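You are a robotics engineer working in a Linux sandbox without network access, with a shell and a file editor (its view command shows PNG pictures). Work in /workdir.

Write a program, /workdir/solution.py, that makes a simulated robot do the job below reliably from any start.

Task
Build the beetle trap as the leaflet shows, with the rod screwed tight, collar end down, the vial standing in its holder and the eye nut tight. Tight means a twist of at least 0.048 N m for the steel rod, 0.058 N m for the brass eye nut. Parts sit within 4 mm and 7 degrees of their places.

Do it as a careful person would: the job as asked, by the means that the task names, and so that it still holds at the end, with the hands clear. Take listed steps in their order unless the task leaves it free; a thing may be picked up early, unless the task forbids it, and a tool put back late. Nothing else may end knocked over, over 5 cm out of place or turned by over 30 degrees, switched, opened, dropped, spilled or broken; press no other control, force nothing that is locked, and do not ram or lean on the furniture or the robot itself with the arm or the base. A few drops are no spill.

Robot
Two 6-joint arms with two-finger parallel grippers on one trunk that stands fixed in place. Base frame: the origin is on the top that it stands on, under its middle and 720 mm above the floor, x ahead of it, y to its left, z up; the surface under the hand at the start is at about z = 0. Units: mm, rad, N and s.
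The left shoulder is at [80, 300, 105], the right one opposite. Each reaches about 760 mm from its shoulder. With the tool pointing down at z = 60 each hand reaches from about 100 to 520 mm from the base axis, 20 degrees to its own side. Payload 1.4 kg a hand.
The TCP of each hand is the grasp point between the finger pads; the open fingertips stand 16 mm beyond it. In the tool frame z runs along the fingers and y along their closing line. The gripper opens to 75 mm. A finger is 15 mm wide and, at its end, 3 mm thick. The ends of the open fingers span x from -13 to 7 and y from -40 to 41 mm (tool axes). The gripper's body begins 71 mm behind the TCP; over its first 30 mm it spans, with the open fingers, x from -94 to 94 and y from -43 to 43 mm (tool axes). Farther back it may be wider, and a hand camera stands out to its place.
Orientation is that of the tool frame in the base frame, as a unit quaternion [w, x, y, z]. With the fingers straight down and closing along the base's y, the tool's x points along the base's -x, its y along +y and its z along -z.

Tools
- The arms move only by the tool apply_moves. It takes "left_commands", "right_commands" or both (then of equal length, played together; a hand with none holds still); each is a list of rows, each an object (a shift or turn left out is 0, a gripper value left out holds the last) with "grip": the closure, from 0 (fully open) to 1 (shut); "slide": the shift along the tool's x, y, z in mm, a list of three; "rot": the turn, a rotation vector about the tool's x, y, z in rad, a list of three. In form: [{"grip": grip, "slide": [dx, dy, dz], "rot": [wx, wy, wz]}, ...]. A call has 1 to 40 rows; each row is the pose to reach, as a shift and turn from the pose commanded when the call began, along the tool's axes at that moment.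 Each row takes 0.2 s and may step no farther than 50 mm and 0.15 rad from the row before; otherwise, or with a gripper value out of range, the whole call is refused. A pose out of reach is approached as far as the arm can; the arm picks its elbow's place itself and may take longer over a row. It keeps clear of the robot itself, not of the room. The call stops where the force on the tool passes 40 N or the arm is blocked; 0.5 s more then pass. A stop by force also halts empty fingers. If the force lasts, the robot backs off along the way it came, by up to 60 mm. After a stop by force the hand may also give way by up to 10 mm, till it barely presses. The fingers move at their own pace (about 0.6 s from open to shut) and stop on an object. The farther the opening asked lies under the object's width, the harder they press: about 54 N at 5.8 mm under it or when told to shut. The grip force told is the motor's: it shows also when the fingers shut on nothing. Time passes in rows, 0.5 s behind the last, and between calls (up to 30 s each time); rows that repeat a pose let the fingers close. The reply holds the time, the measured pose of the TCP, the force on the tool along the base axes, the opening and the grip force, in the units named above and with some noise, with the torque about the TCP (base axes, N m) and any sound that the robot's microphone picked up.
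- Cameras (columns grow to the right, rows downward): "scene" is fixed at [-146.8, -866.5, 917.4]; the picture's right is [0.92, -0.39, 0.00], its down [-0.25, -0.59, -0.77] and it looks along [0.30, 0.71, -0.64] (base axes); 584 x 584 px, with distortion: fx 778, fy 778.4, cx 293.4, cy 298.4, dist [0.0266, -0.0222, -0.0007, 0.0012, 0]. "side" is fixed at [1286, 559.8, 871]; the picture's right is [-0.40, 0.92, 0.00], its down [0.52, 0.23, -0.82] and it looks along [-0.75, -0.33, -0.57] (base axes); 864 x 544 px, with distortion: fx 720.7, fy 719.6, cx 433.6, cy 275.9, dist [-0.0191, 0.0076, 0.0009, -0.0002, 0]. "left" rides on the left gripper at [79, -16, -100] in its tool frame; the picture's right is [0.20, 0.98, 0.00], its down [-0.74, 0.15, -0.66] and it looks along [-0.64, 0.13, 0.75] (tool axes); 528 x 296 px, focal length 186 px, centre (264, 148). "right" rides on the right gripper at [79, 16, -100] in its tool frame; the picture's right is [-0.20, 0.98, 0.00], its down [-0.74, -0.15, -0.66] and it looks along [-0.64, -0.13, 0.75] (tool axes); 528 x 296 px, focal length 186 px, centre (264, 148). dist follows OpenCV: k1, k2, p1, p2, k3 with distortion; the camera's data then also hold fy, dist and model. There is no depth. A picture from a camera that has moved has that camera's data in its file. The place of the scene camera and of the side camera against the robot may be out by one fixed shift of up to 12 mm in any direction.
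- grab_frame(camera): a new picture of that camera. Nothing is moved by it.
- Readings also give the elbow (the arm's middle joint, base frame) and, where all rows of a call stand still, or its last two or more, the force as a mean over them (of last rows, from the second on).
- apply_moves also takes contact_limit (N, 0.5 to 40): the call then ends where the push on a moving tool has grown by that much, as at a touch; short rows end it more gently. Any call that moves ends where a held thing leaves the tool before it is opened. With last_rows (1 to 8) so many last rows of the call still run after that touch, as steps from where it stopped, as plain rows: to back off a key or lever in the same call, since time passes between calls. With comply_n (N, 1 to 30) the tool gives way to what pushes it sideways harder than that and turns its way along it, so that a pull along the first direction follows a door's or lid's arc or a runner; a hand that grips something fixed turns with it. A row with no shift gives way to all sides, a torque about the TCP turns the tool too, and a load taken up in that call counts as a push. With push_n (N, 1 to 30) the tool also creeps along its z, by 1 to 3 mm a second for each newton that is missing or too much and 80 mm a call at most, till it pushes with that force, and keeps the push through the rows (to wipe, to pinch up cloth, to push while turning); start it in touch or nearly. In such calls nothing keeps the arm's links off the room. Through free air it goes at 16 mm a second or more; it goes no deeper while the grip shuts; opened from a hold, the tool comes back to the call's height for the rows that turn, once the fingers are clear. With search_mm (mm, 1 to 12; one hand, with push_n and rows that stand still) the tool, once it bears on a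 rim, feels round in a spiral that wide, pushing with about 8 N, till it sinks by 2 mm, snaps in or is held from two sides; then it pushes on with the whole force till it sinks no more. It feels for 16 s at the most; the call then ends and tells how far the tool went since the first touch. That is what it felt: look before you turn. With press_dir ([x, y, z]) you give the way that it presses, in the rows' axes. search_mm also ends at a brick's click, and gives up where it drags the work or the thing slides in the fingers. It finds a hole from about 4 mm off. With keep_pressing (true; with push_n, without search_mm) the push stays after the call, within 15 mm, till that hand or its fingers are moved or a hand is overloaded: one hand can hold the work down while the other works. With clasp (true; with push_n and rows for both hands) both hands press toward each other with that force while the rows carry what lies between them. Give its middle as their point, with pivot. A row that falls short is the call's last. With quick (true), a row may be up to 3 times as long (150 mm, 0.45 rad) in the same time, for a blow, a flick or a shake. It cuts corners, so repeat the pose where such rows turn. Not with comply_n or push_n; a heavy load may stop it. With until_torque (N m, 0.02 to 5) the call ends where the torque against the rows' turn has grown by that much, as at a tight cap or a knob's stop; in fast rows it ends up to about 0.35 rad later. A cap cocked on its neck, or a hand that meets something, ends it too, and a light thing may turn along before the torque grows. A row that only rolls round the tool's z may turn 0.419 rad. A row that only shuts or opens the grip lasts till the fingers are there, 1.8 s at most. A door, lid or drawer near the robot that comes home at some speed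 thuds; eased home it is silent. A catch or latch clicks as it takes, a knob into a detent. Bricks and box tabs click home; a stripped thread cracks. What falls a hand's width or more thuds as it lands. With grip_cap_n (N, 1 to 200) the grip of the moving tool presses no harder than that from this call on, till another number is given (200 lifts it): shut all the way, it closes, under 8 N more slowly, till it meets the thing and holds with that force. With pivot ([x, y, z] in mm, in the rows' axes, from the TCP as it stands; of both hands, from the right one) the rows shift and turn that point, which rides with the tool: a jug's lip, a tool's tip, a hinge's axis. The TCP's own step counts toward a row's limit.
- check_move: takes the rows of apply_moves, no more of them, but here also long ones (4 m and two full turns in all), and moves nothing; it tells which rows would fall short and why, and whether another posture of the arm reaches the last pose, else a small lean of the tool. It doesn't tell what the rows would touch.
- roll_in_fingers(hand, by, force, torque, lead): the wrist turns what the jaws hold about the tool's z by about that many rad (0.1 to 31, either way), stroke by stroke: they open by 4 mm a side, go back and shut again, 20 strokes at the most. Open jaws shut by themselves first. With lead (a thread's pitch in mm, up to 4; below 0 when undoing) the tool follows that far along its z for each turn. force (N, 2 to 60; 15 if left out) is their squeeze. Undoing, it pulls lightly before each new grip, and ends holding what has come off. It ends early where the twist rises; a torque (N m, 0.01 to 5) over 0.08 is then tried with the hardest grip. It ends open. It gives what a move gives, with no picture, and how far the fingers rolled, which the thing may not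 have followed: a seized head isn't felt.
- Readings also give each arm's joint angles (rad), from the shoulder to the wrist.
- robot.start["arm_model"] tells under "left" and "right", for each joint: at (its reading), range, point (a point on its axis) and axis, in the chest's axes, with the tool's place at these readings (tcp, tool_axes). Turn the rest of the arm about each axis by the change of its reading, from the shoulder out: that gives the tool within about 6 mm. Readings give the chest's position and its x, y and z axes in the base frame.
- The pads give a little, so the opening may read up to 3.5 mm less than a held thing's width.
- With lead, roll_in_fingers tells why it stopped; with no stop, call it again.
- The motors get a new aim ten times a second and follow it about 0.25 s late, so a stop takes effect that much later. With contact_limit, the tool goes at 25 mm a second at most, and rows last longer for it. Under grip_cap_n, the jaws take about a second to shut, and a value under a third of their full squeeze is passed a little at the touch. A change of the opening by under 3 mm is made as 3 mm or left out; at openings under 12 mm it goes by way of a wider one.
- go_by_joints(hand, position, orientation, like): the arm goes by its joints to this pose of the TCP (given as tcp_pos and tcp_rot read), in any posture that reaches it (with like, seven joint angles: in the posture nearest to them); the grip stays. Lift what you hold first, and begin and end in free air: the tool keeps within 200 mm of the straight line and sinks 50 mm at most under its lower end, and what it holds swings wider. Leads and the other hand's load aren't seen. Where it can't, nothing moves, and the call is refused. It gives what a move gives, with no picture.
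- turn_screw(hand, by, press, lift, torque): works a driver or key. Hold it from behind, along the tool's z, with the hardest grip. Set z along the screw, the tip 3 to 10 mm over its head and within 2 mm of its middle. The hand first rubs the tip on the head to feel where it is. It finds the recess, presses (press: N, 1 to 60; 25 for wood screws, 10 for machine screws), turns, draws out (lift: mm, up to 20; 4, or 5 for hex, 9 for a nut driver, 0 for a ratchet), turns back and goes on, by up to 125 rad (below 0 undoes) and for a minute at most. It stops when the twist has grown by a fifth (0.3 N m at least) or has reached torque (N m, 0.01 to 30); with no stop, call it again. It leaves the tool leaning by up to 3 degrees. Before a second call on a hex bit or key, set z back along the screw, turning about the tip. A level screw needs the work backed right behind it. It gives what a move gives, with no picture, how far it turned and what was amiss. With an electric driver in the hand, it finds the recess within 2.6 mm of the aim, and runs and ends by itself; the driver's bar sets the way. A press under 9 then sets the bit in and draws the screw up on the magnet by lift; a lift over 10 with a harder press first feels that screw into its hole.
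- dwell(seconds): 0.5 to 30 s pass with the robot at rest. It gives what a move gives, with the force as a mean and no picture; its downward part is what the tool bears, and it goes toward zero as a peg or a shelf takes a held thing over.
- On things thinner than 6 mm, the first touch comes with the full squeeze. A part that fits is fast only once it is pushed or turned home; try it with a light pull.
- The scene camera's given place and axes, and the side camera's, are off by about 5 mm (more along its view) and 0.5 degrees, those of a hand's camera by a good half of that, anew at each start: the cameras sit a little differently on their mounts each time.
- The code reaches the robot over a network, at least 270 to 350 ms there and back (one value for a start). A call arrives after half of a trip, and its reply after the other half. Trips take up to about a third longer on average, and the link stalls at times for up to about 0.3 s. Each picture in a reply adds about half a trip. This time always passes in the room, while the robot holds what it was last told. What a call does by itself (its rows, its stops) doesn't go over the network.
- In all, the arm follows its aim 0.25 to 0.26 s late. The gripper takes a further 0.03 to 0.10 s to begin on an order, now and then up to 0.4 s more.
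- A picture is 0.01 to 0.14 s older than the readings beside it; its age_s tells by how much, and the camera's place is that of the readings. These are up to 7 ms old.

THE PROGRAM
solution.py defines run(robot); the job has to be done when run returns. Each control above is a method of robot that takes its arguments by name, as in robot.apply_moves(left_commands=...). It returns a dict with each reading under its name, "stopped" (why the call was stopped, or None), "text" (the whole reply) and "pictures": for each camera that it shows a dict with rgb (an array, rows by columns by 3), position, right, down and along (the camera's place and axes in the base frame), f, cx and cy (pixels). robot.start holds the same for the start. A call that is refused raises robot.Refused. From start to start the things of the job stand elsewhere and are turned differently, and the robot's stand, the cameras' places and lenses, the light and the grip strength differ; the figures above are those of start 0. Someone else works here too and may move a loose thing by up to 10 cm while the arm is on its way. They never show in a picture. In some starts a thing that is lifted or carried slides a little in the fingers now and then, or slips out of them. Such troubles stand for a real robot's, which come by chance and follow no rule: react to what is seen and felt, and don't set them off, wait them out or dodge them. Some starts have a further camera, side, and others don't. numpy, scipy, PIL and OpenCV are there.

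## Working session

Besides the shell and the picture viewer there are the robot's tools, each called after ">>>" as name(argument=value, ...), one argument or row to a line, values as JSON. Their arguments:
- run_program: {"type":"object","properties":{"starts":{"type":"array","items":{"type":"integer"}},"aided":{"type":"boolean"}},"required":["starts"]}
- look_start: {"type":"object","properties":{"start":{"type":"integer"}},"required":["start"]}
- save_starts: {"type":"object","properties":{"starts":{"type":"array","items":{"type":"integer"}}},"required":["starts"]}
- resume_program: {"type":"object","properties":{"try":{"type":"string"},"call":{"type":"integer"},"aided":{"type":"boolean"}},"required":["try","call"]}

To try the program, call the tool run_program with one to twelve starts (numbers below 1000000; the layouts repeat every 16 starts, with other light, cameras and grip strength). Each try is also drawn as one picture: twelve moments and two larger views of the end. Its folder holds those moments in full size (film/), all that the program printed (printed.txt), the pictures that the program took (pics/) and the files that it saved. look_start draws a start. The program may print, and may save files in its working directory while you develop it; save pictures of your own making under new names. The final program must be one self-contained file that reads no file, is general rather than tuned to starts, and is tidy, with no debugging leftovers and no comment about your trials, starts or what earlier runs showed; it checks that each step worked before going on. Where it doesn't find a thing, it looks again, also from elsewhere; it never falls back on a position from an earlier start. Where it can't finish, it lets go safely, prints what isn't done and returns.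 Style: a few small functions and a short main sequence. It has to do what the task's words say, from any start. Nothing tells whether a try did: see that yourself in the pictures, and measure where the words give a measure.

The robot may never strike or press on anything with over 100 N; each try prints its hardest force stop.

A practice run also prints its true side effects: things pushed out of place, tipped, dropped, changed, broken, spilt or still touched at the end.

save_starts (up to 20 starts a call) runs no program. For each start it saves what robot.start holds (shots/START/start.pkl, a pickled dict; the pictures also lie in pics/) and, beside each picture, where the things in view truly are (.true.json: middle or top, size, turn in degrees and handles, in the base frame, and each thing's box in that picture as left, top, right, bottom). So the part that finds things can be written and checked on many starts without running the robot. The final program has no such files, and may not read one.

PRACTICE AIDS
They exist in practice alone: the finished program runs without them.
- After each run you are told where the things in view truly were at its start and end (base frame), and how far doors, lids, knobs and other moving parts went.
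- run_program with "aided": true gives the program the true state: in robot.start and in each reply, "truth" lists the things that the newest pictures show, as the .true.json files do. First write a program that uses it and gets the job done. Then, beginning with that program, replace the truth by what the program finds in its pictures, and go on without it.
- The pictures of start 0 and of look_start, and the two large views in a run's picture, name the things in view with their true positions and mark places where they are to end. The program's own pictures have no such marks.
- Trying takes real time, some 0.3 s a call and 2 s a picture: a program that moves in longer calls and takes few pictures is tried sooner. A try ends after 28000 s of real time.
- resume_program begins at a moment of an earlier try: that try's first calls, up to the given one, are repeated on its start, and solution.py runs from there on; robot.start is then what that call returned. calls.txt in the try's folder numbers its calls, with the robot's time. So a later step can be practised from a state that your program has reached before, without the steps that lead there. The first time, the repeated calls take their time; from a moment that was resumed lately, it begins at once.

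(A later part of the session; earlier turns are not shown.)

View /workdir/pics/all1.png

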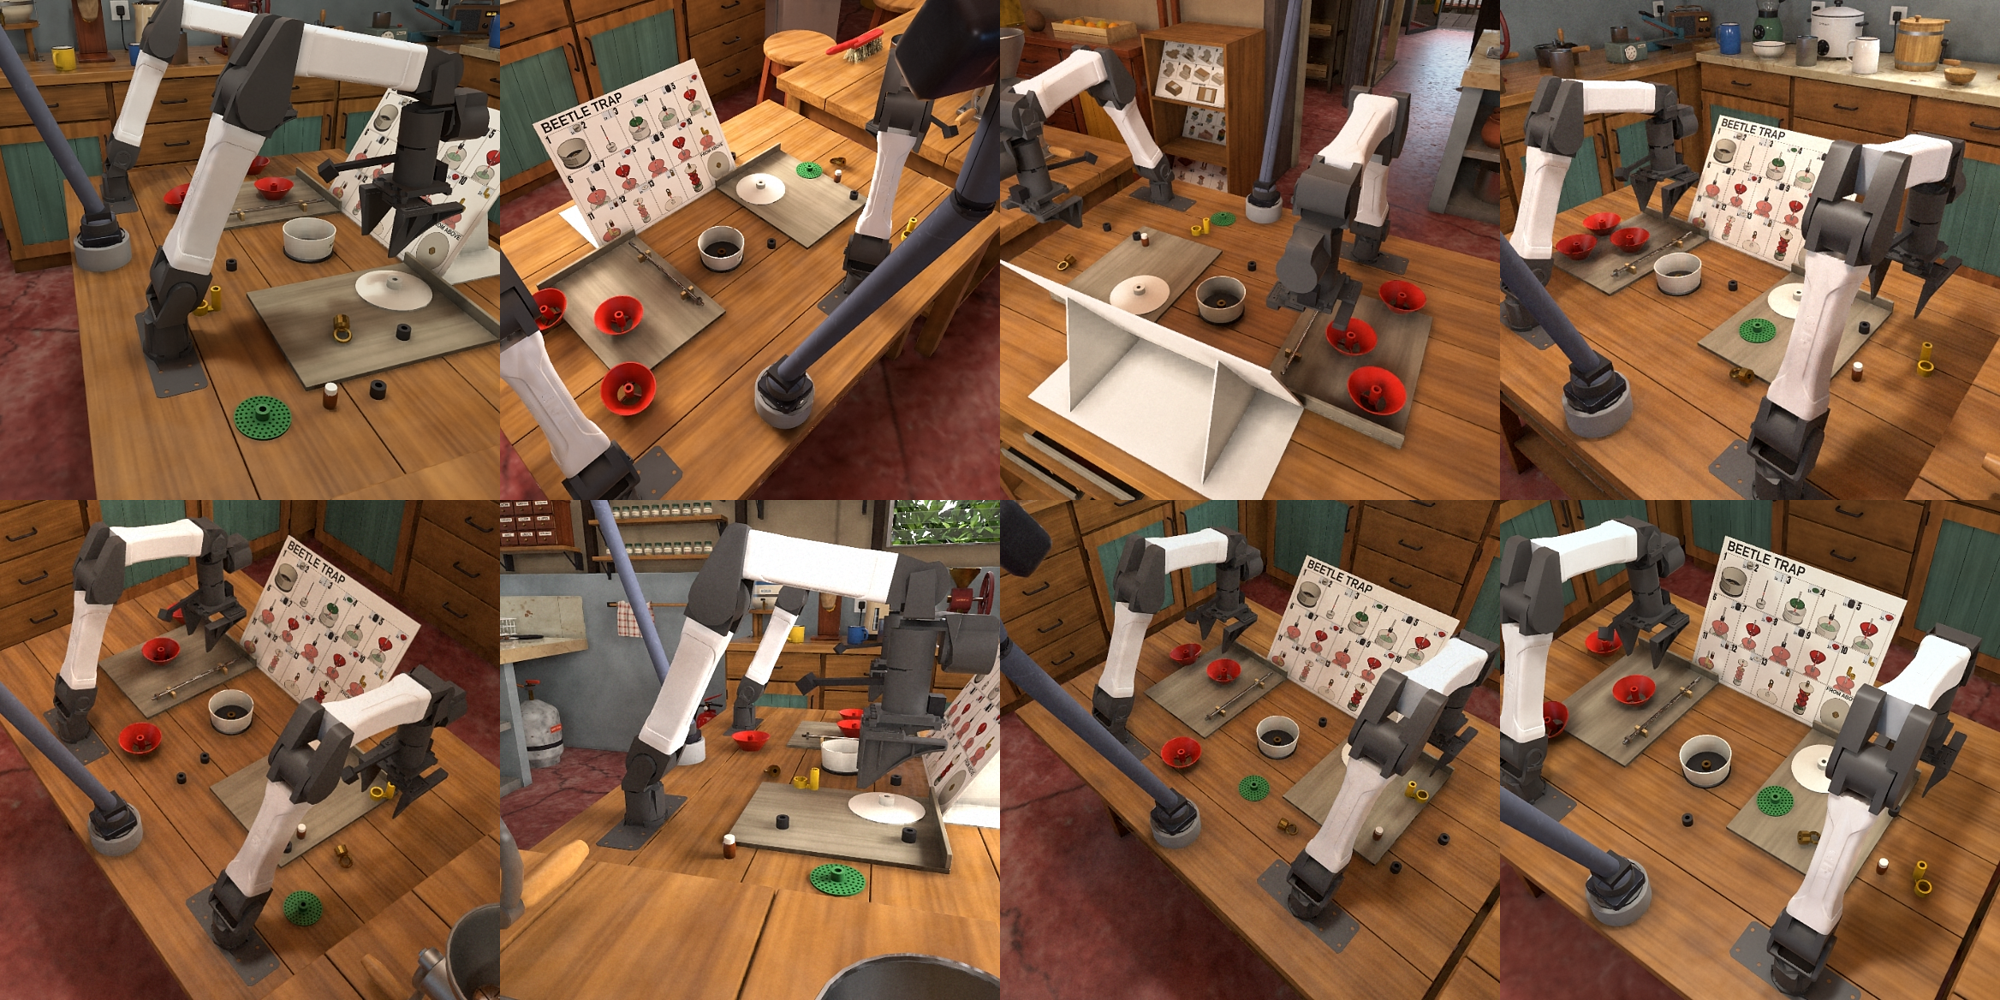

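```bash
cd /workdir; mkdir -p dev; cat > dev/base0.py <<'E'
import numpy as np, cv2, pickle, time
from scipy.spatial.transform import Rotation as Rot
def q2R(q): return Rot.from_quat([q[1],q[2],q[3],q[0]]).as_matrix()
def R2q(R):
    q=Rot.from_matrix(R).as_quat(); return [float(q[3]),float(q[0]),float(q[1]),float(q[2])]
def rv(v): return Rot.from_rotvec(v).as_matrix()
def logR(R): return Rot.from_matrix(R).as_rotvec()
DOWN=np.diag([-1.,1,-1])
np.set_printoptions(precision=2,suppress=True,linewidth=200)
def fk(m,q,chest=np.array([0,0,105.])):
    R=np.eye(3);t=np.zeros(3);J=[]
    for i in range(7):
        a=np.array(m['axis'][i],float)
        if not a.any(): J.append((a,a));continue
        a/=np.linalg.norm(a)
        p=np.array(m['point'][i])
        J.append((R@a,R@p+t+chest))
        Ri=rv(a*(q[i]-m['at'][i]))
        t=t+R@(p-Ri@p);R=R@Ri
    return R@np.array(m['tcp'])+t+chest,R@np.array(m['tool_axes']).T,J
def ik(m,p,R,q0):
    q=np.array(q0,float);lo,hi=np.array(m['range']).T
    for it in range(60):
        P,Q,J=fk(m,q)
        e=np.r_[p-P,200*logR(R@Q.T)]
        if np.abs(e).max()<.05:break
        A=np.array([np.r_[np.cross(a,P-c),200*a] for a,c in J]).T
        d=np.linalg.solve(A.T@A+25*np.eye(7),A.T@e)
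        d*=min(1,.4/np.abs(d).max())
        q=np.clip(q+d,lo,hi)
    return q,np.linalg.norm(e)
E
cat > /tmp/a.py <<'E'
import sys;sys.path.insert(0,'dev')
from base0 import *
d=pickle.load(open('shots/0/start.pkl','rb'));m=d['arm_model']['left']
print(fk(m,m['at'])[:2])
p,R,J=fk(m,[0,0,0,np.pi/2,0,np.pi/2,0]);print(p,R);[print(j) for j in J]
for pitch in [0,15,30,45,60,75,90,105]:
  print('pitch',pitch)
  for z in [10,60,120,180,240,280,320]:
    R=rv([0,-np.radians(pitch),0])@DOWN
    s=''
    for r in range(0,800,20):
        q,e=ik(m,np.array([60+r,300,z]),R,m['at'])
        if e<1: s+=' %d'%r
    s=s.split()
    print('  z',z,s[:1],s[-1:])
E
python3 /tmp/a.py
```

```text
(array([397.7, 296.5, 112. ]), array([[-1.  , -0.  , -0.02],
       [-0.  ,  1.  , -0.  ],
       [ 0.02, -0.  , -1.  ]]))
[565.34 300.02 384.99] [[-0. -0.  1.]
 [ 0.  1.  0.]
 [-1.  0. -0.]]
(array([ 0.,  0., -1.]), array([ 60. , 300. ,  64.1]))
(array([-0.,  1.,  0.]), array([ 80.  , 299.94, 105.  ]))
(array([0., 0., 0.]), array([0., 0., 0.]))
(array([-0.,  1.,  0.]), array([ 80.03, 300.  , 369.03]))
(array([-0.,  1.,  0.]), array([325.03, 300.02, 429.05]))
(array([ 0., -0.,  1.]), array([399.04, 299.98, 468.56]))
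(array([-1., -0.,  0.]), array([434.35, 299.99, 428.98]))
pitch 0
  z 10 ['0'] ['460']
  z 60 ['20'] ['440']
  z 120 ['60'] ['380']
  z 180 ['220'] ['240']
  z 240 [] []
  z 280 [] []
  z 320 [] []
pitch 15
  z 10 ['20'] ['520']
  z 60 ['20'] ['500']
  z 120 ['60'] ['480']
  z 180 ['100'] ['420']
  z 240 [] []
  z 280 [] []
  z 320 [] []
pitch 30
  z 10 ['60'] ['600']
  z 60 ['40'] ['580']
  z 120 ['40'] ['540']
  z 180 ['80'] ['520']
  z 240 ['120'] ['460']
  z 280 ['180'] ['400']
  z 320 [] []
pitch 45
  z 10 ['140'] ['660']
  z 60 ['100'] ['640']
  z 120 ['40'] ['620']
  z 180 ['60'] ['580']
  z 240 ['80'] ['540']
  z 280 ['100'] ['500']
  z 320 ['140'] ['460']
pitch 60
  z 10 ['280'] ['700']
  z 60 ['180'] ['700']
  z 120 ['140'] ['680']
  z 180 ['60'] ['660']
  z 240 ['40'] ['620']
  z 280 ['40'] ['600']
  z 320 ['60'] ['560']
pitch 75
  z 10 ['340'] ['740']
  z 60 ['320'] ['740']
  z 120 ['220'] ['740']
  z 180 ['180'] ['720']
  z 240 ['80'] ['680']
  z 280 ['0'] ['660']
  z 320 ['0'] ['640']
pitch 90
  z 10 ['520'] ['760']
  z 60 ['440'] ['760']
  z 120 ['340'] ['760']
  z 180 ['240'] ['760']
  z 240 ['200'] ['740']
  z 280 ['140'] ['720']
  z 320 ['40'] ['700']
pitch 105
  z 10 ['640'] ['760']
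  z 60 ['620'] ['760']
  z 120 ['560'] ['780']
  z 180 ['340'] ['760']
  z 240 ['240'] ['760']
  z 280 ['220'] ['740']
  z 320 ['180'] ['740']
```

>>> look_start(
  start=9,
)

```text
t: 0.0
left_tcp_pos: [399.0, 295.8, 111.7]
left_tcp_rot: [-0.006, 0.001, 1.0, -0.004]
left_contact_force: [-0.5, -0.5, -0.6]
left_wrist_torque: [0.0, -0.03, 0.02]
left_opening: 75.0
left_grasp_force: 0.0
left_joint angles: [0.007, 0.447, 0.0, 1.332, 1.375, 1.564, 0.005]
left_elbow: [194.0, 299.0, 343.1]
right_tcp_pos: [187.6, -630.3, 117.7]
right_tcp_rot: [-0.003, 0.003, 1.0, -0.01]
right_contact_force: [0.5, 0.0, -0.2]
right_wrist_torque: [0.01, 0.01, -0.01]
right_opening: 75.0
right_grasp_force: 0.1
right_joint angles: [-1.086, 0.374, 0.0, 1.41, 1.342, 1.585, -1.082]
right_elbow: [114.1, -402.9, 351.3]
chest position: [-0.1, -0.1, 105.1]
chest axes: [[1.0, 0.0, 0.0], [0.0, 1.0, 0.0], [0.0, 0.0, 1.0]]
pictures: runs/002_start9/pics/000_scene.png, runs/002_start9/pics/000_right.png, runs/002_start9/pics/000_left.png, runs/002_start9/pics/000_side.png
```

```bash
cd /workdir; cat > dev/arm0.py <<'E'
class Arm:
    def __init__(s,robot,h):
        s.r=robot;s.h=h;s.upd(robot.start);s.cp=s.p.copy();s.cR=s.R.copy()
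    def upd(s,d):
        s.d=d;s.p=np.array(d[s.h+'_tcp_pos']);s.R=q2R(d[s.h+'_tcp_rot']);s.q=np.array(d[s.h+'_joint angles'])
        s.F=np.array(d[s.h+'_contact_force']);s.T=np.array(d[s.h+'_wrist_torque']);s.o=d[s.h+'_opening']
    def move(s,p=None,R=None,grip=None,step=30,rstep=.12,n=None,**kw):
        p=s.cp if p is None else np.array(p,float);R=s.cR if R is None else R
        dp=s.cR.T@(p-s.cp);w=logR(s.cR.T@R)
        n=n or max(1,int(np.ceil(max(np.linalg.norm(dp)/step,np.linalg.norm(w)/rstep))))
        rows=[dict(slide=list(map(float,dp*(i+1)/n)),rot=list(map(float,w*(i+1)/n))) for i in range(n)]
        if grip is not None:
            for r in rows:r['grip']=grip
        d=s.r.apply_moves(**{s.h+'_commands':rows},**kw);s.upd(d);s.cp=p.copy();s.cR=R.copy()
        print(s.h,'t',d['t'],'cmd',p,'err',s.p-p,np.degrees(logR(s.R@R.T)),'F',s.F,s.T,'o',s.o,d['stopped'],list(d['pictures']))
        return d
E
cat dev/base0.py dev/arm0.py > solution.py; cat >> solution.py <<'E'
def run(robot):
    L=Arm(robot,'left');Rr=Arm(robot,'right')
    print(robot.start['truth'] if 'truth' in robot.start else None)
    R=rv([0,-np.radians(25),0])@DOWN
    d=L.move([400,260,200],R)
    print(d['text']);print(d.keys())
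    for (x,z) in [(510,215),(490,150),(465,90)]:
      for y in ([260,130,0] if z!=150 else [0,130,260]):
        L.move([x,y,z],R)
        d=robot.grab_frame(camera='left')
    print(d['text']);print(d.keys())
    L.move([400,260,200],R)
    print(robot.check_move(left_commands=[dict(slide=[0,0,-300])]))
E
```

```text
(no output)
```

>>> run_program(
  starts=[0],
  aided=true,
)

```text
start 0: the program ran to its end; ended at 23 s after 21 calls; force stops 0; side effects: none; picture: runs/003_start0/film.png
truly, at the start (base frame, mm): white collecting cup middle [319.0, 96.0, 25.0], turned -5.0 degrees; green strainer middle [417.0, -284.0, 12.0], turned -86.0 degrees; black spacer middle [162.0, -109.0, 8.0], turned -149.0 degrees; red funnel middle [195.0, 373.0, 21.0], turned -144.0 degrees; black spacer middle [90.0, 37.0, 8.0], turned -151.0 degrees; red funnel middle [365.0, 352.0, 24.0], turned -90.0 degrees; black spacer middle [310.0, -285.0, 8.0], turned 102.0 degrees; red funnel middle [410.0, 527.0, 16.0], turned 107.0 degrees; yellow lure holder middle [219.0, 113.0, 19.0], turned 29.0 degrees; brown lure vial middle [293.0, -195.0, 24.0], turned 61.0 degrees; white rain roof middle [420.0, -42.0, 19.0], turned -176.0 degrees; steel rod middle [367.0, 271.0, 24.0], turned -90.0 degrees; brass eye nut middle [550.0, -134.0, 9.0], turned 132.0 degrees; funnel board middle [365.0, 360.0, 15.0], turned -90.0 degrees; roof board middle [365.0, -130.0, 15.0], turned -90.0 degrees; beetle trap leaflet middle [616.0, 115.0, 133.0], turned -90.0 degrees
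truly, at the end (base frame, mm): white collecting cup middle [319.0, 96.0, 25.0], turned -5.0 degrees; green strainer middle [417.0, -284.0, 12.0], turned -86.0 degrees; black spacer middle [162.0, -109.0, 8.0], turned -149.0 degrees; red funnel middle [195.0, 373.0, 21.0], turned -144.0 degrees; black spacer middle [90.0, 37.0, 8.0], turned -151.0 degrees; red funnel middle [365.0, 352.0, 24.0], turned -90.0 degrees; black spacer middle [310.0, -285.0, 8.0], turned 102.0 degrees; red funnel middle [410.0, 527.0, 16.0], turned 107.0 degrees; yellow lure holder middle [219.0, 113.0, 19.0], turned 29.0 degrees; brown lure vial middle [293.0, -195.0, 24.0], turned 61.0 degrees; white rain roof middle [420.0, -42.0, 19.0], turned -176.0 degrees; steel rod middle [367.0, 271.0, 24.0], turned -90.0 degrees; brass eye nut middle [550.0, -134.0, 9.0], turned 132.0 degrees; roof board middle [365.0, -130.0, 15.0], turned -90.0 degrees; funnel board middle [365.0, 360.0, 15.0], turned -90.0 degrees; corn mill crank middle [160.0, -579.0, 185.0], turned to -0.0 degrees (shut 0.0, open 360.0)
truly, parts that move: corn mill crank turns from 0 (shut) to 360 (open) degrees: -0 at the start, -0 to -0 on the way, -0 at the end
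uld fall short': 'row 1 (row 1: joint 4 at its end (1 is at the shoulder); short by 215.0 mm and 0.0 rad; no clear posture reaches the last pose from here)', 'truth': [{'name': 'white collecting cup', 'centre': [319.0, 96.0, 25.0], 'size': [102.0, 102.0, 50.0], 'yaw': -5.0, 'tilt': 0, 'foot_top_z': [0.0, 50.0]}, {'name': 'green strainer', 'centre': [417.0, -284.0, 12.0], 'size': [70.0, 67.0, 15.0], 'yaw': -86.0, 'tilt': 7, 'foot_top_z': [0.0, 23.0]}, {'name': 'black spacer', 'centre': [162.0, -109.0, 8.0], 'size': [20.0, 17.0, 16.0], 'yaw': -149.0, 'tilt': 0, 'foot_top_z': [0.0, 16.0]}, {'name': 'red funnel', 'centre': [195.0, 373.0, 21.0], 'size': [94.0, 90.0, 32.0], 'yaw': -144.0, 'tilt': 13, 'foot_top_z': [-9.0, 51.0]}, {'name': 'black spacer', 'centre': [90.0, 37.0, 8.0], 'size': [20.0, 17.0, 16.0], 'yaw': -151.0, 'tilt': 0, 'foot_top_z': [0.0, 16.0]}, {'name': 'red funnel', 'centre': [365.0, 352.0, 24.0], 'size': [94.0, 90.0, 32.0], 'yaw': -90.0, 'tilt': 0, 'foot_top_z': [8.0, 40.0]}, {'name': 'black spacer', 'centre': [310.0, -285.0, 8.0], 'size': [20.0, 17.0, 16.0], 'yaw': 102.0, 'tilt': 0, 'foot_top_z': [0.0, 16.0]}, {'name': 'red funnel', 'centre': [410.0, 527.0, 16.0], 'size': [94.0, 90.0, 32.0], 'yaw': 107.0, 'tilt': 0, 'foot_top_z': [0.0, 32.0]}, {'name': 'yellow lure holder', 'centre': [219.0, 113.0, 19.0], 'size': [48.0, 26.0, 38.0], 'yaw': 29.0, 'tilt': 0, 'foot_top_z': [0.0, 38.0]}, {'name': 'brown lure vial', 'centre': [293.0, -195.0, 24.0], 'size': [18.0, 18.0, 31.0], 'yaw': 61.0, 'tilt': 0, 'foot_top_z': [8.0, 39.0]}, {'name': 'white rain roof', 'centre': [420.0, -42.0, 19.0], 'size': [126.0, 120.0, 22.0], 'yaw': -176.0, 'tilt': 0, 'foot_top_z': [8.0, 30.0]}, {'name': 'steel rod', 'centre': [367.0, 271.0, 24.0], 'size': [18.0, 18.0, 248.0], 'yaw': -90.0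, 'tilt': 90, 'foot_top_z': [13.0, 35.0]}, {'name': 'brass eye nut', 'centre': [550.0, -134.0, 9.0], 'size': [28.0, 24.0, 43.0], 'yaw': 132.0, 'tilt': 107, 'foot_top_z': [-9.0, 27.0]}, {'name': 'roof board', 'centre': [365.0, -130.0, 15.0], 'size': [240.0, 310.0, 30.0], 'yaw': -90.0, 'tilt': 0, 'foot_top_z': [0.0, 30.0]}, {'name': 'funnel board', 'centre': [365.0, 360.0, 15.0], 'size': [240.0, 310.0, 30.0], 'yaw': -90.0, 'tilt': 0, 'foot_top_z': [0.0, 30.0]}, {'name': 'corn mill crank', 'centre': [160.0, -579.0, 185.0], 'handles': [[160.0, -546.0, 130.0]], 'moves': 'turns', 'axis': [0.0, -1.0, 0.0], 'pivot': [160.0, -614.0, 280.0], 'now': -0.0, 'shut_open': [0.0, 360.0]}], 'pictures': {}}
```

```bash
cd /workdir; ls runs/003_start0 runs/003_start0/*/; cut -c1-400 runs/003_start0/printed.txt; cat runs/003_start0/calls.txt | cut -c1-200 | head -8; python3 -c "
from PIL import Image
import glob
fs=sorted(glob.glob('runs/003_start0/pics/*left.png'))[-9:]
W=Image.new('RGB',(3*660,3*370))
for i,f in enumerate(fs):
    W.paste(Image.open(f).rotate(180).resize((660,370),Image.LANCZOS),(i%3*660,i//3*370))
W.save('pics/a.png')
"
```

```text
runs/003_start0:
calls.txt
film
film.png
pics
printed.txt
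solution.py

runs/003_start0/film/:
00_0s.png
01_0s.png
02_5s.png
03_5s.png
04_11s.png
05_11s.png
06_17s.png
07_17s.png
08_23s.png
09_23s.png
10_23s.png
11_23s.png

runs/003_start0/pics/:
000_left.json
000_left.png
000_right.json
000_right.png
000_scene.json
000_scene.png
000_side.json
000_side.png
003_left.json
003_left.png
006_left.json
006_left.png
008_left.json
008_left.png
010_left.json
010_left.png
013_left.json
013_left.png
015_left.json
015_left.png
017_left.json
017_left.png
020_left.json
020_left.png
022_left.json
022_left.png
[{'name': 'white collecting cup', 'centre': [319.0, 96.0, 25.0], 'size': [102.0, 102.0, 50.0], 'yaw': -5.0, 'tilt': 0, 'foot_top_z': [0.0, 50.0]}, {'name': 'green strainer', 'centre': [417.0, -284.0, 12.0], 'size': [70.0, 67.0, 15.0], 'yaw': -86.0, 'tilt': 7, 'foot_top_z': [0.0, 23.0]}, {'name': 'black spacer', 'centre': [162.0, -109.0, 8.0], 'size': [20.0, 17.0, 16.0], 'yaw': -149.0, 'tilt': 0, '
left t 1.5 cmd [400. 260. 200.] err [ 0.6 -0.3  1.1] [-0.12  0.4  -0.5 ] F [ 6.  -0.1  4.8] [-0.01  0.09 -0.04] o 75.0 None []
t: 1.5
left_tcp_pos: [400.6, 259.7, 201.1]
left_tcp_rot: [0.213, 0.004, 0.977, -0.002]
left_contact_force: [6.0, -0.1, 4.8]
left_wrist_torque: [-0.01, 0.09, -0.04]
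left_opening: 75.0
left_grasp_force: 0.1
left_joint angles: [0.126, 0.079, 0.0, 1.452, 1.183, 1.616, 0.108]
left_elbow: [100.0, 295.1, 368.1]
right_tcp_pos: [398.8, -296.9, 118.8]
right_tcp_rot: [-0.016, 0.001, 1.0, 0.002]
right_contact_force: [0.9, 1.0, 0.0]
right_wrist_torque: [-0.03, -0.01, 0.0]
right_opening: 75.0
right_grasp_force: 0.0
right_joint angles: [0.007, 0.466, 0.0, 1.279, 1.428, 1.567, 0.009]
right_elbow: [199.0, -299.0, 340.9]
left joints allow a turn about the tool's z of: [2.269, -1.92]
chest position: [0.1, 0.0, 104.9]
chest axes: [[1.0, 0.0, 0.0], [0.0, 1.0, 0.0], [0.0, 0.0, 1.0]]
dict_keys(['stopped', 'text', 't', 'left_tcp_pos', 'left_tcp_rot', 'left_contact_force', 'left_wrist_torque', 'left_opening', 'left_grasp_force', 'left_joint angles', 'left_elbow', 'right_tcp_pos', 'right_tcp_rot', 'right_contact_force', 'right_wrist_torque', 'right_opening', 'right_grasp_force', 'right_joint angles', 'right_elbow', "left joints allow a turn about the tool's z of", 'chest position
left t 3.1 cmd [510. 260. 215.] err [0.2 0.3 1.4] [ 0.14 -0.29 -0.09] F [-12.5   1.2  -8.3] [ 0.03 -0.14  0.06] o 75.0 None []
left t 5.0 cmd [510. 130. 215.] err [-0.8 60.8 -0.2] [-0.29 -0.65 -0.3 ] F [-0.3  1.  -0.4] [-0.05 -0.05 -0.05] o 75.0 None []
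left t 6.5 cmd [510.   0. 215.] err [ -3.6 173.2  -4.6] [-0.4  -0.41 -0.32] F [10.  -2.4  5. ] [ 0.05  0.14 -0.02] o 75.0 None []
left t 8.4 cmd [490.   0. 150.] err [ -1.6 174.9  -4. ] [-0.37 -0.18 -0.43] F [ 9.6 -2.2  4.5] [ 0.    0.11 -0.03] o 75.0 None []
left t 10.8 cmd [490. 130. 150.] err [ -1.4 173.7  -5.7] [-0.14 -0.07  0.09] F [ 3.5 -1.5  1.7] [0.01 0.03 0.1 ] o 75.0 None []
left t 13.1 cmd [490. 260. 150.] err [ -1.8 174.3  -1.4] [ 0.09 -0.88  0.14] F [ 0.1 -1.  -2. ] [ 0.09 -0.06  0.06] o 75.0 None []
left t 15.0 cmd [465. 260.  90.] err [  0.1 172.4  -4.9] [-0.14 -0.29  0.09] F [8.6 3.5 2.7] [-0.02  0.11 -0.02] o 75.0 None []
left t 17.3 cmd [465. 130.  90.] err [  0.  172.4  -6.5] [-0.31 -0.29 -0.19] F [ 0.5 -0.6  0.3] [-0.02 -0.03 -0.11] o 75.0 None []
left t 19.6 cmd [465.   0.  90.] err [ -0.5 173.4  -2.6] [-0.34 -0.88 -0.07] F [-9.7  4.8 -2.9] [-0.1  -0.06 -0.16] o 75.0 None []
taken
dict_keys(['stopped', 'text', 'taken', 'truth', 'pictures'])
left t 22.9 cmd [400. 260. 200.] err [ -2.8 172.6  -4.4] [-0.02 -0.65  0.11] F [-7.6 -6.4 -7.6] [ 0.09 -0.09  0.16] o 75.0 None []
{'stopped': None, 'text': 'left hand would fall short: row 1 (row 1: joint 4 at its end (1 is at the shoulder); short by 215.0 mm and 0.0 rad; no clear posture reaches the last pose from here)', 'left hand would fall short': 'row 1 (row 1: joint 4 at its end (1 is at the shoulder); short by 215.0 mm and 0.0 rad; no clear posture reaches the last pose from here)', 'truth': [{'name': 'white collecti
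1 1.5 s apply_moves
2 3.1 s apply_moves
3 3.5 s grab_frame
4 5.0 s apply_moves
5 5.4 s grab_frame
6 6.5 s apply_moves
7 6.9 s grab_frame
8 8.4 s apply_moves
```

View /workdir/pics/a.png

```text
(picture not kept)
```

```bash
cd /workdir; python3 -c "
from PIL import Image
a=Image.open('runs/003_start0/pics/010_left.png').rotate(180).crop((140,20,528,280)).resize((388*4,260*4),Image.LANCZOS)
a.save('pics/a.png')
"
```

```text
(no output)
```

View /workdir/pics/a.png

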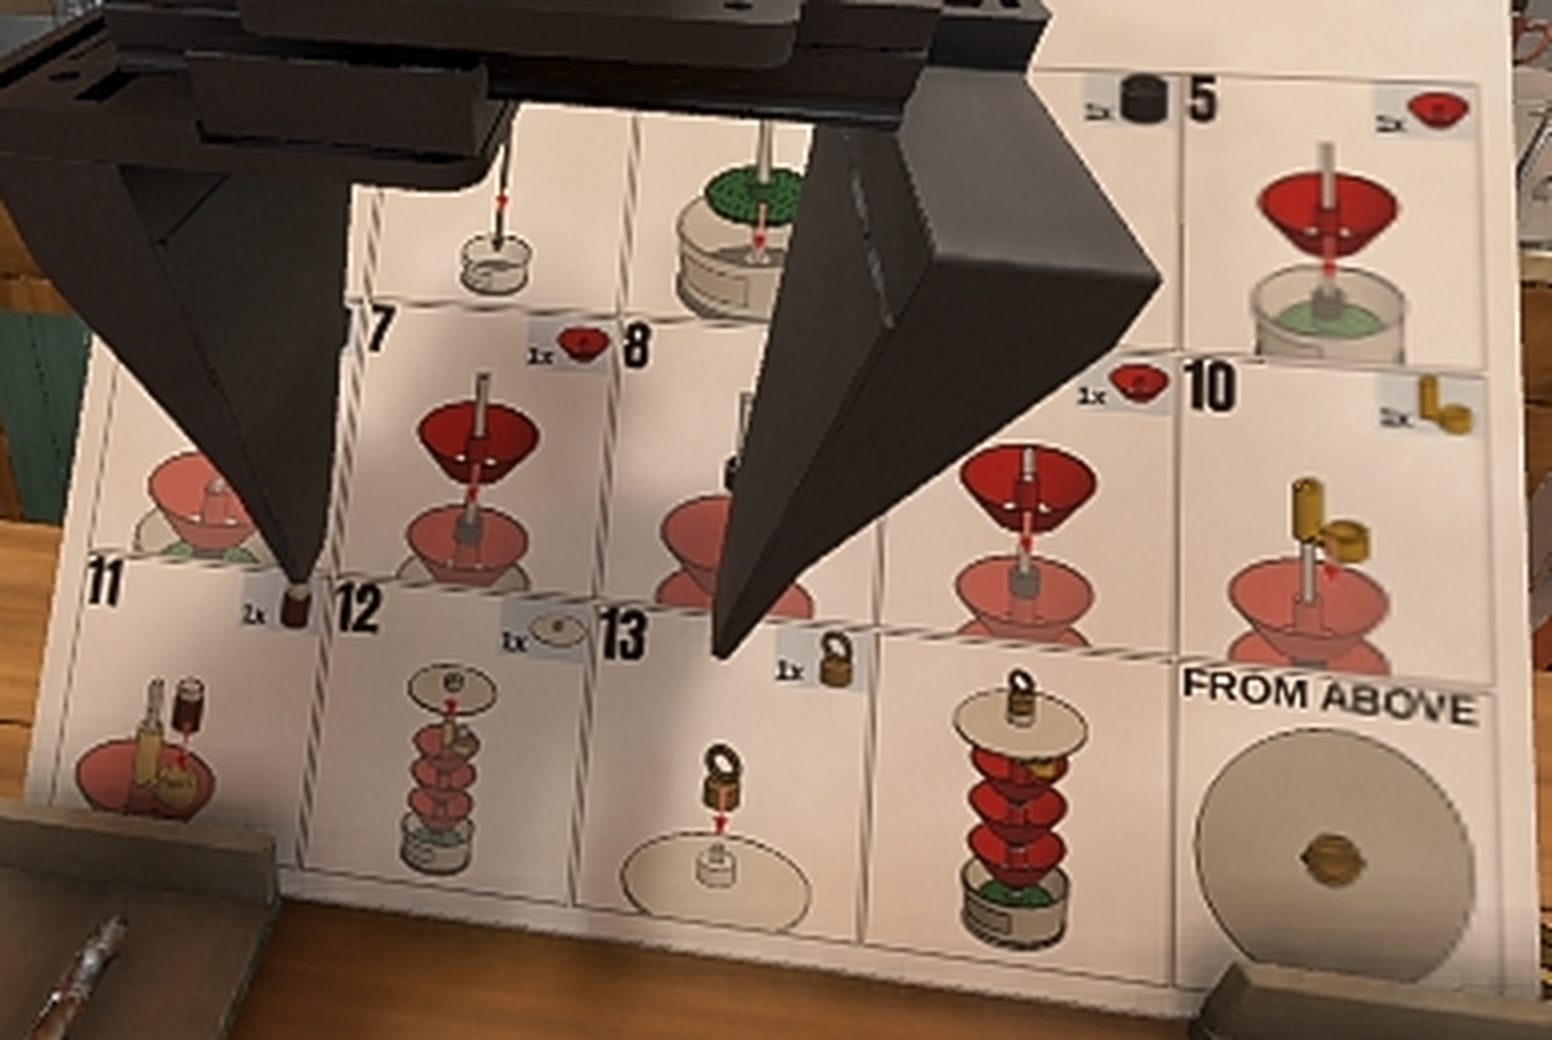

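```bash
cd /workdir; cat > dev/kin.py <<'E'
import numpy as np, cv2, pickle, time
from scipy.spatial.transform import Rotation as Rot
np.set_printoptions(precision=2,suppress=True,linewidth=200)
def q2R(q): return Rot.from_quat([q[1],q[2],q[3],q[0]]).as_matrix()
def R2q(R):
    q=Rot.from_matrix(R).as_quat(); return [float(q[3]),float(q[0]),float(q[1]),float(q[2])]
def rv(v): return cv2.Rodrigues(np.asarray(v,float))[0]
def logR(R): return Rot.from_matrix(R).as_rotvec()
X,Y,Z=np.eye(3)
rad=np.radians;deg=np.degrees;norm=np.linalg.norm
DOWN=np.diag([-1.,1,-1])
SIDE={'left':1,'right':-1}
AXES=np.array([Z,Y,Y,Y,Z,X])
LINKS=np.array([[20,0,105],[0,0,264],[245,0,60],[74,0,0],[0,0,0],[166.3,0,-44.]])
FLANGE=np.array([[0,0,1.],[0,1,0],[-1,0,0]])
LO=np.array([-2.58,-1.535,-1.535,-1.535,-1.535,-2.059]);HI=np.array([2.58,2.059,1.483,1.535,1.535,2.059])
def myq(h,a):
    s=SIDE[h];return np.array([-s*a[0],a[1],a[3]-np.pi/2,a[4],s*(a[5]-np.pi/2),-s*a[6]])
def fk(h,q,L=None):
    L=LINKS if L is None else L
    p=np.array([60.,300*SIDE[h],0]);R=np.eye(3);P=[];A=[]
    for a,l,x in zip(AXES,L,q):
        P.append(p);A.append(R@a);R=R@rv(a*x);p=p+R@l
    return p,R@FLANGE,np.array(P),np.array(A)
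def ik(h,p,R,q0=None):
    if q0 is None: q0=[np.arctan2(p[1]-300*SIDE[h],p[0]-60),.4,0,1,0,0]
    q=np.array(q0,float)
    for it in range(50):
        P,Q,C,A=fk(h,q)
        e=np.r_[p-P,200*logR(R@Q.T)]
        if np.abs(e).max()<.01:break
        J=np.c_[np.cross(A,P-C),200*A].T
        d=np.linalg.solve(J.T@J+10*np.eye(6),J.T@e)
        q=np.clip(q+d*min(1,.5/(np.abs(d).max()+1e-9)),LO,HI)
    return q,norm(e)
def aim(az,pitch,roll=0): return rv(Z*rad(az))@rv(-Y*rad(pitch))@DOWN@rv(Z*rad(roll))
def azim(h,p): return deg(np.arctan2(p[1]-300*SIDE[h],p[0]-60))
E
cat > dev/arm1.py <<'E'
LOG=[]
class Arm:
    def __init__(s,robot,h):
        s.r=robot;s.h=h;s.upd(robot.start);s.cp=s.p.copy();s.cR=s.R.copy()
    def upd(s,d):
        s.d=d;s.p=np.array(d[s.h+'_tcp_pos']);s.R=q2R(d[s.h+'_tcp_rot']);s.q=myq(s.h,d[s.h+'_joint angles'])
        s.F=np.array(d[s.h+'_contact_force']);s.T=np.array(d[s.h+'_wrist_torque']);s.o=d[s.h+'_opening'];s.g=d[s.h+'_grasp_force']
    def done(s,d,p,R):
        s.upd(d);s.cp=p.copy();s.cR=R.copy()
        LOG.append(dict(kind='move',h=s.h,cp=p.copy(),cR=R.copy(),d=d))
        ex={k:v for k,v in d.items() if not k.startswith(('left_','right_','chest','left joints','right joints')) and k not in('text','t','truth','pictures','stopped')}
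        print(len(LOG),s.h,'t',d['t'],'cmd',p,'err',s.p-p,deg(logR(s.R@R.T)),'F',s.F,s.T,'o',s.o,s.g,d['stopped'] or '',ex or '')
        return d
    def sync(s,p,R):
        p=np.array(p,float)
        return s.done(s.r.go_by_joints(hand=s.h,position=list(map(float,p)),orientation=R2q(R)),p,R)
    def path(s,poses,grip=None,**kw):
        for k in range(0,len(poses),40):
            part=poses[k:k+40]
            rows=[dict(slide=list(map(float,s.cR.T@(p-s.cp))),rot=list(map(float,logR(s.cR.T@R)))) for p,R in part]
            if grip is not None:
                for r in rows:r['grip']=grip
            d=s.done(s.r.apply_moves(**{s.h+'_commands':rows},**kw),*part[-1])
        return d
    def move(s,p=None,R=None,grip=None,step=30,rstep=.12,n=None,hold=0,**kw):
        p=s.cp if p is None else np.array(p,float);R=s.cR if R is None else R
        w=logR(s.cR.T@R)
        n=n or max(1,int(np.ceil(max(norm(p-s.cp)/step,norm(w)/rstep))))
        return s.path([(s.cp+(p-s.cp)*min(1,(i+1)/n),s.cR@rv(w*min(1,(i+1)/n))) for i in range(n+hold)],grip,**kw)
    def jmove(s,p,R,grip=None):
        p=np.array(p,float)
        q0,_=ik(s.h,s.cp,s.cR,s.q);q1,e=ik(s.h,p,R)
        if e>.5: print('unreachable',p);return None
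        for n in range(1,200):
            P=[fk(s.h,q0+(q1-q0)*i/n)[:2] for i in range(n+1)]
            if all(norm(a[0]-b[0])<45 and norm(logR(a[1].T@b[1]))<.14 for a,b in zip(P,P[1:])):break
        return s.path(P[1:],grip)
    def pic(s,cam=None,tag=''):
        cam=cam or s.h
        d=s.r.grab_frame(camera=cam);c=d['pictures'][cam]
        LOG.append(dict(kind='pic',h=cam,q=s.q.copy(),p=s.p.copy(),R=s.R.copy(),cp=s.cp.copy(),cR=s.cR.copy(),o=s.o,c=c,truth=d.get('truth'),tag=tag))
        print(len(LOG),'pic',cam,tag)
        return c
def save(): pickle.dump(LOG,open('log.pkl','wb'))
def things(T,name): return [t for t in T if t['name'].endswith(name)]
E
cat > dev/e2.py <<'E'
def run(robot):
    t0=time.time()
    try: go(robot)
    finally: save();print('real',time.time()-t0)
def go(robot):
    T=robot.start['truth']
    for h,names in (('left',['cup','funnel','holder','rod']),('right',['strainer','vial','nut','rain roof','spacer','cup'])):
        A=Arm(robot,h);s=SIDE[h]
        home=np.array([330,300*s,150.])
        A.sync(home,aim(0,5));A.pic(tag='s')
        for az,r,roll in [(0,270,-90),(0,270,90),(-40,270,90),(-40,270,0),(-40,270,-90),(-75,220,-50),(-75,220,50),(10,270,0)]:
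            p=np.array([60,300*s,150])+rv(Z*rad(az*s))@X*r
            if A.jmove(p,aim(az*s,8,roll*s)):A.pic(tag='s')
        for n in names:
            ts=things(T,n)
            if not ts: continue
            t=min(ts,key=lambda t:abs(norm(np.array(t['centre'][:2])-[60,300*s])-330));c=np.array(t['centre'])
            if n=='rod':c=c-[110,0,0]
            az=azim(h,c)
            top=t['foot_top_z'][1]
            if not A.jmove([c[0],c[1],130],aim(az,25)):continue
            A.pic(tag=n)
            u=rv(Z*rad(az))@X
            for p,R in [([c[0],c[1],top+30],aim(az,30)),(np.r_[(c+u*45)[:2],top+35],aim(az,0)),([c[0],c[1],top+30],aim(az+50*s,20))]:
                if ik(h,np.array(p),R)[1]<.5 and p[0]<560:
                    if n=='nut' and R[1,1]<.8: continue
                    A.move(p,R);A.pic(tag=n)
            A.move([c[0],c[1],130],aim(az,25))
        A.jmove(home,aim(0,5))
        for g in (.5,.8,1,0):
            A.move(grip=g);A.pic(tag='grip')
E
cat dev/kin.py dev/arm1.py dev/e2.py > solution.py
```

```text
(no output)
```

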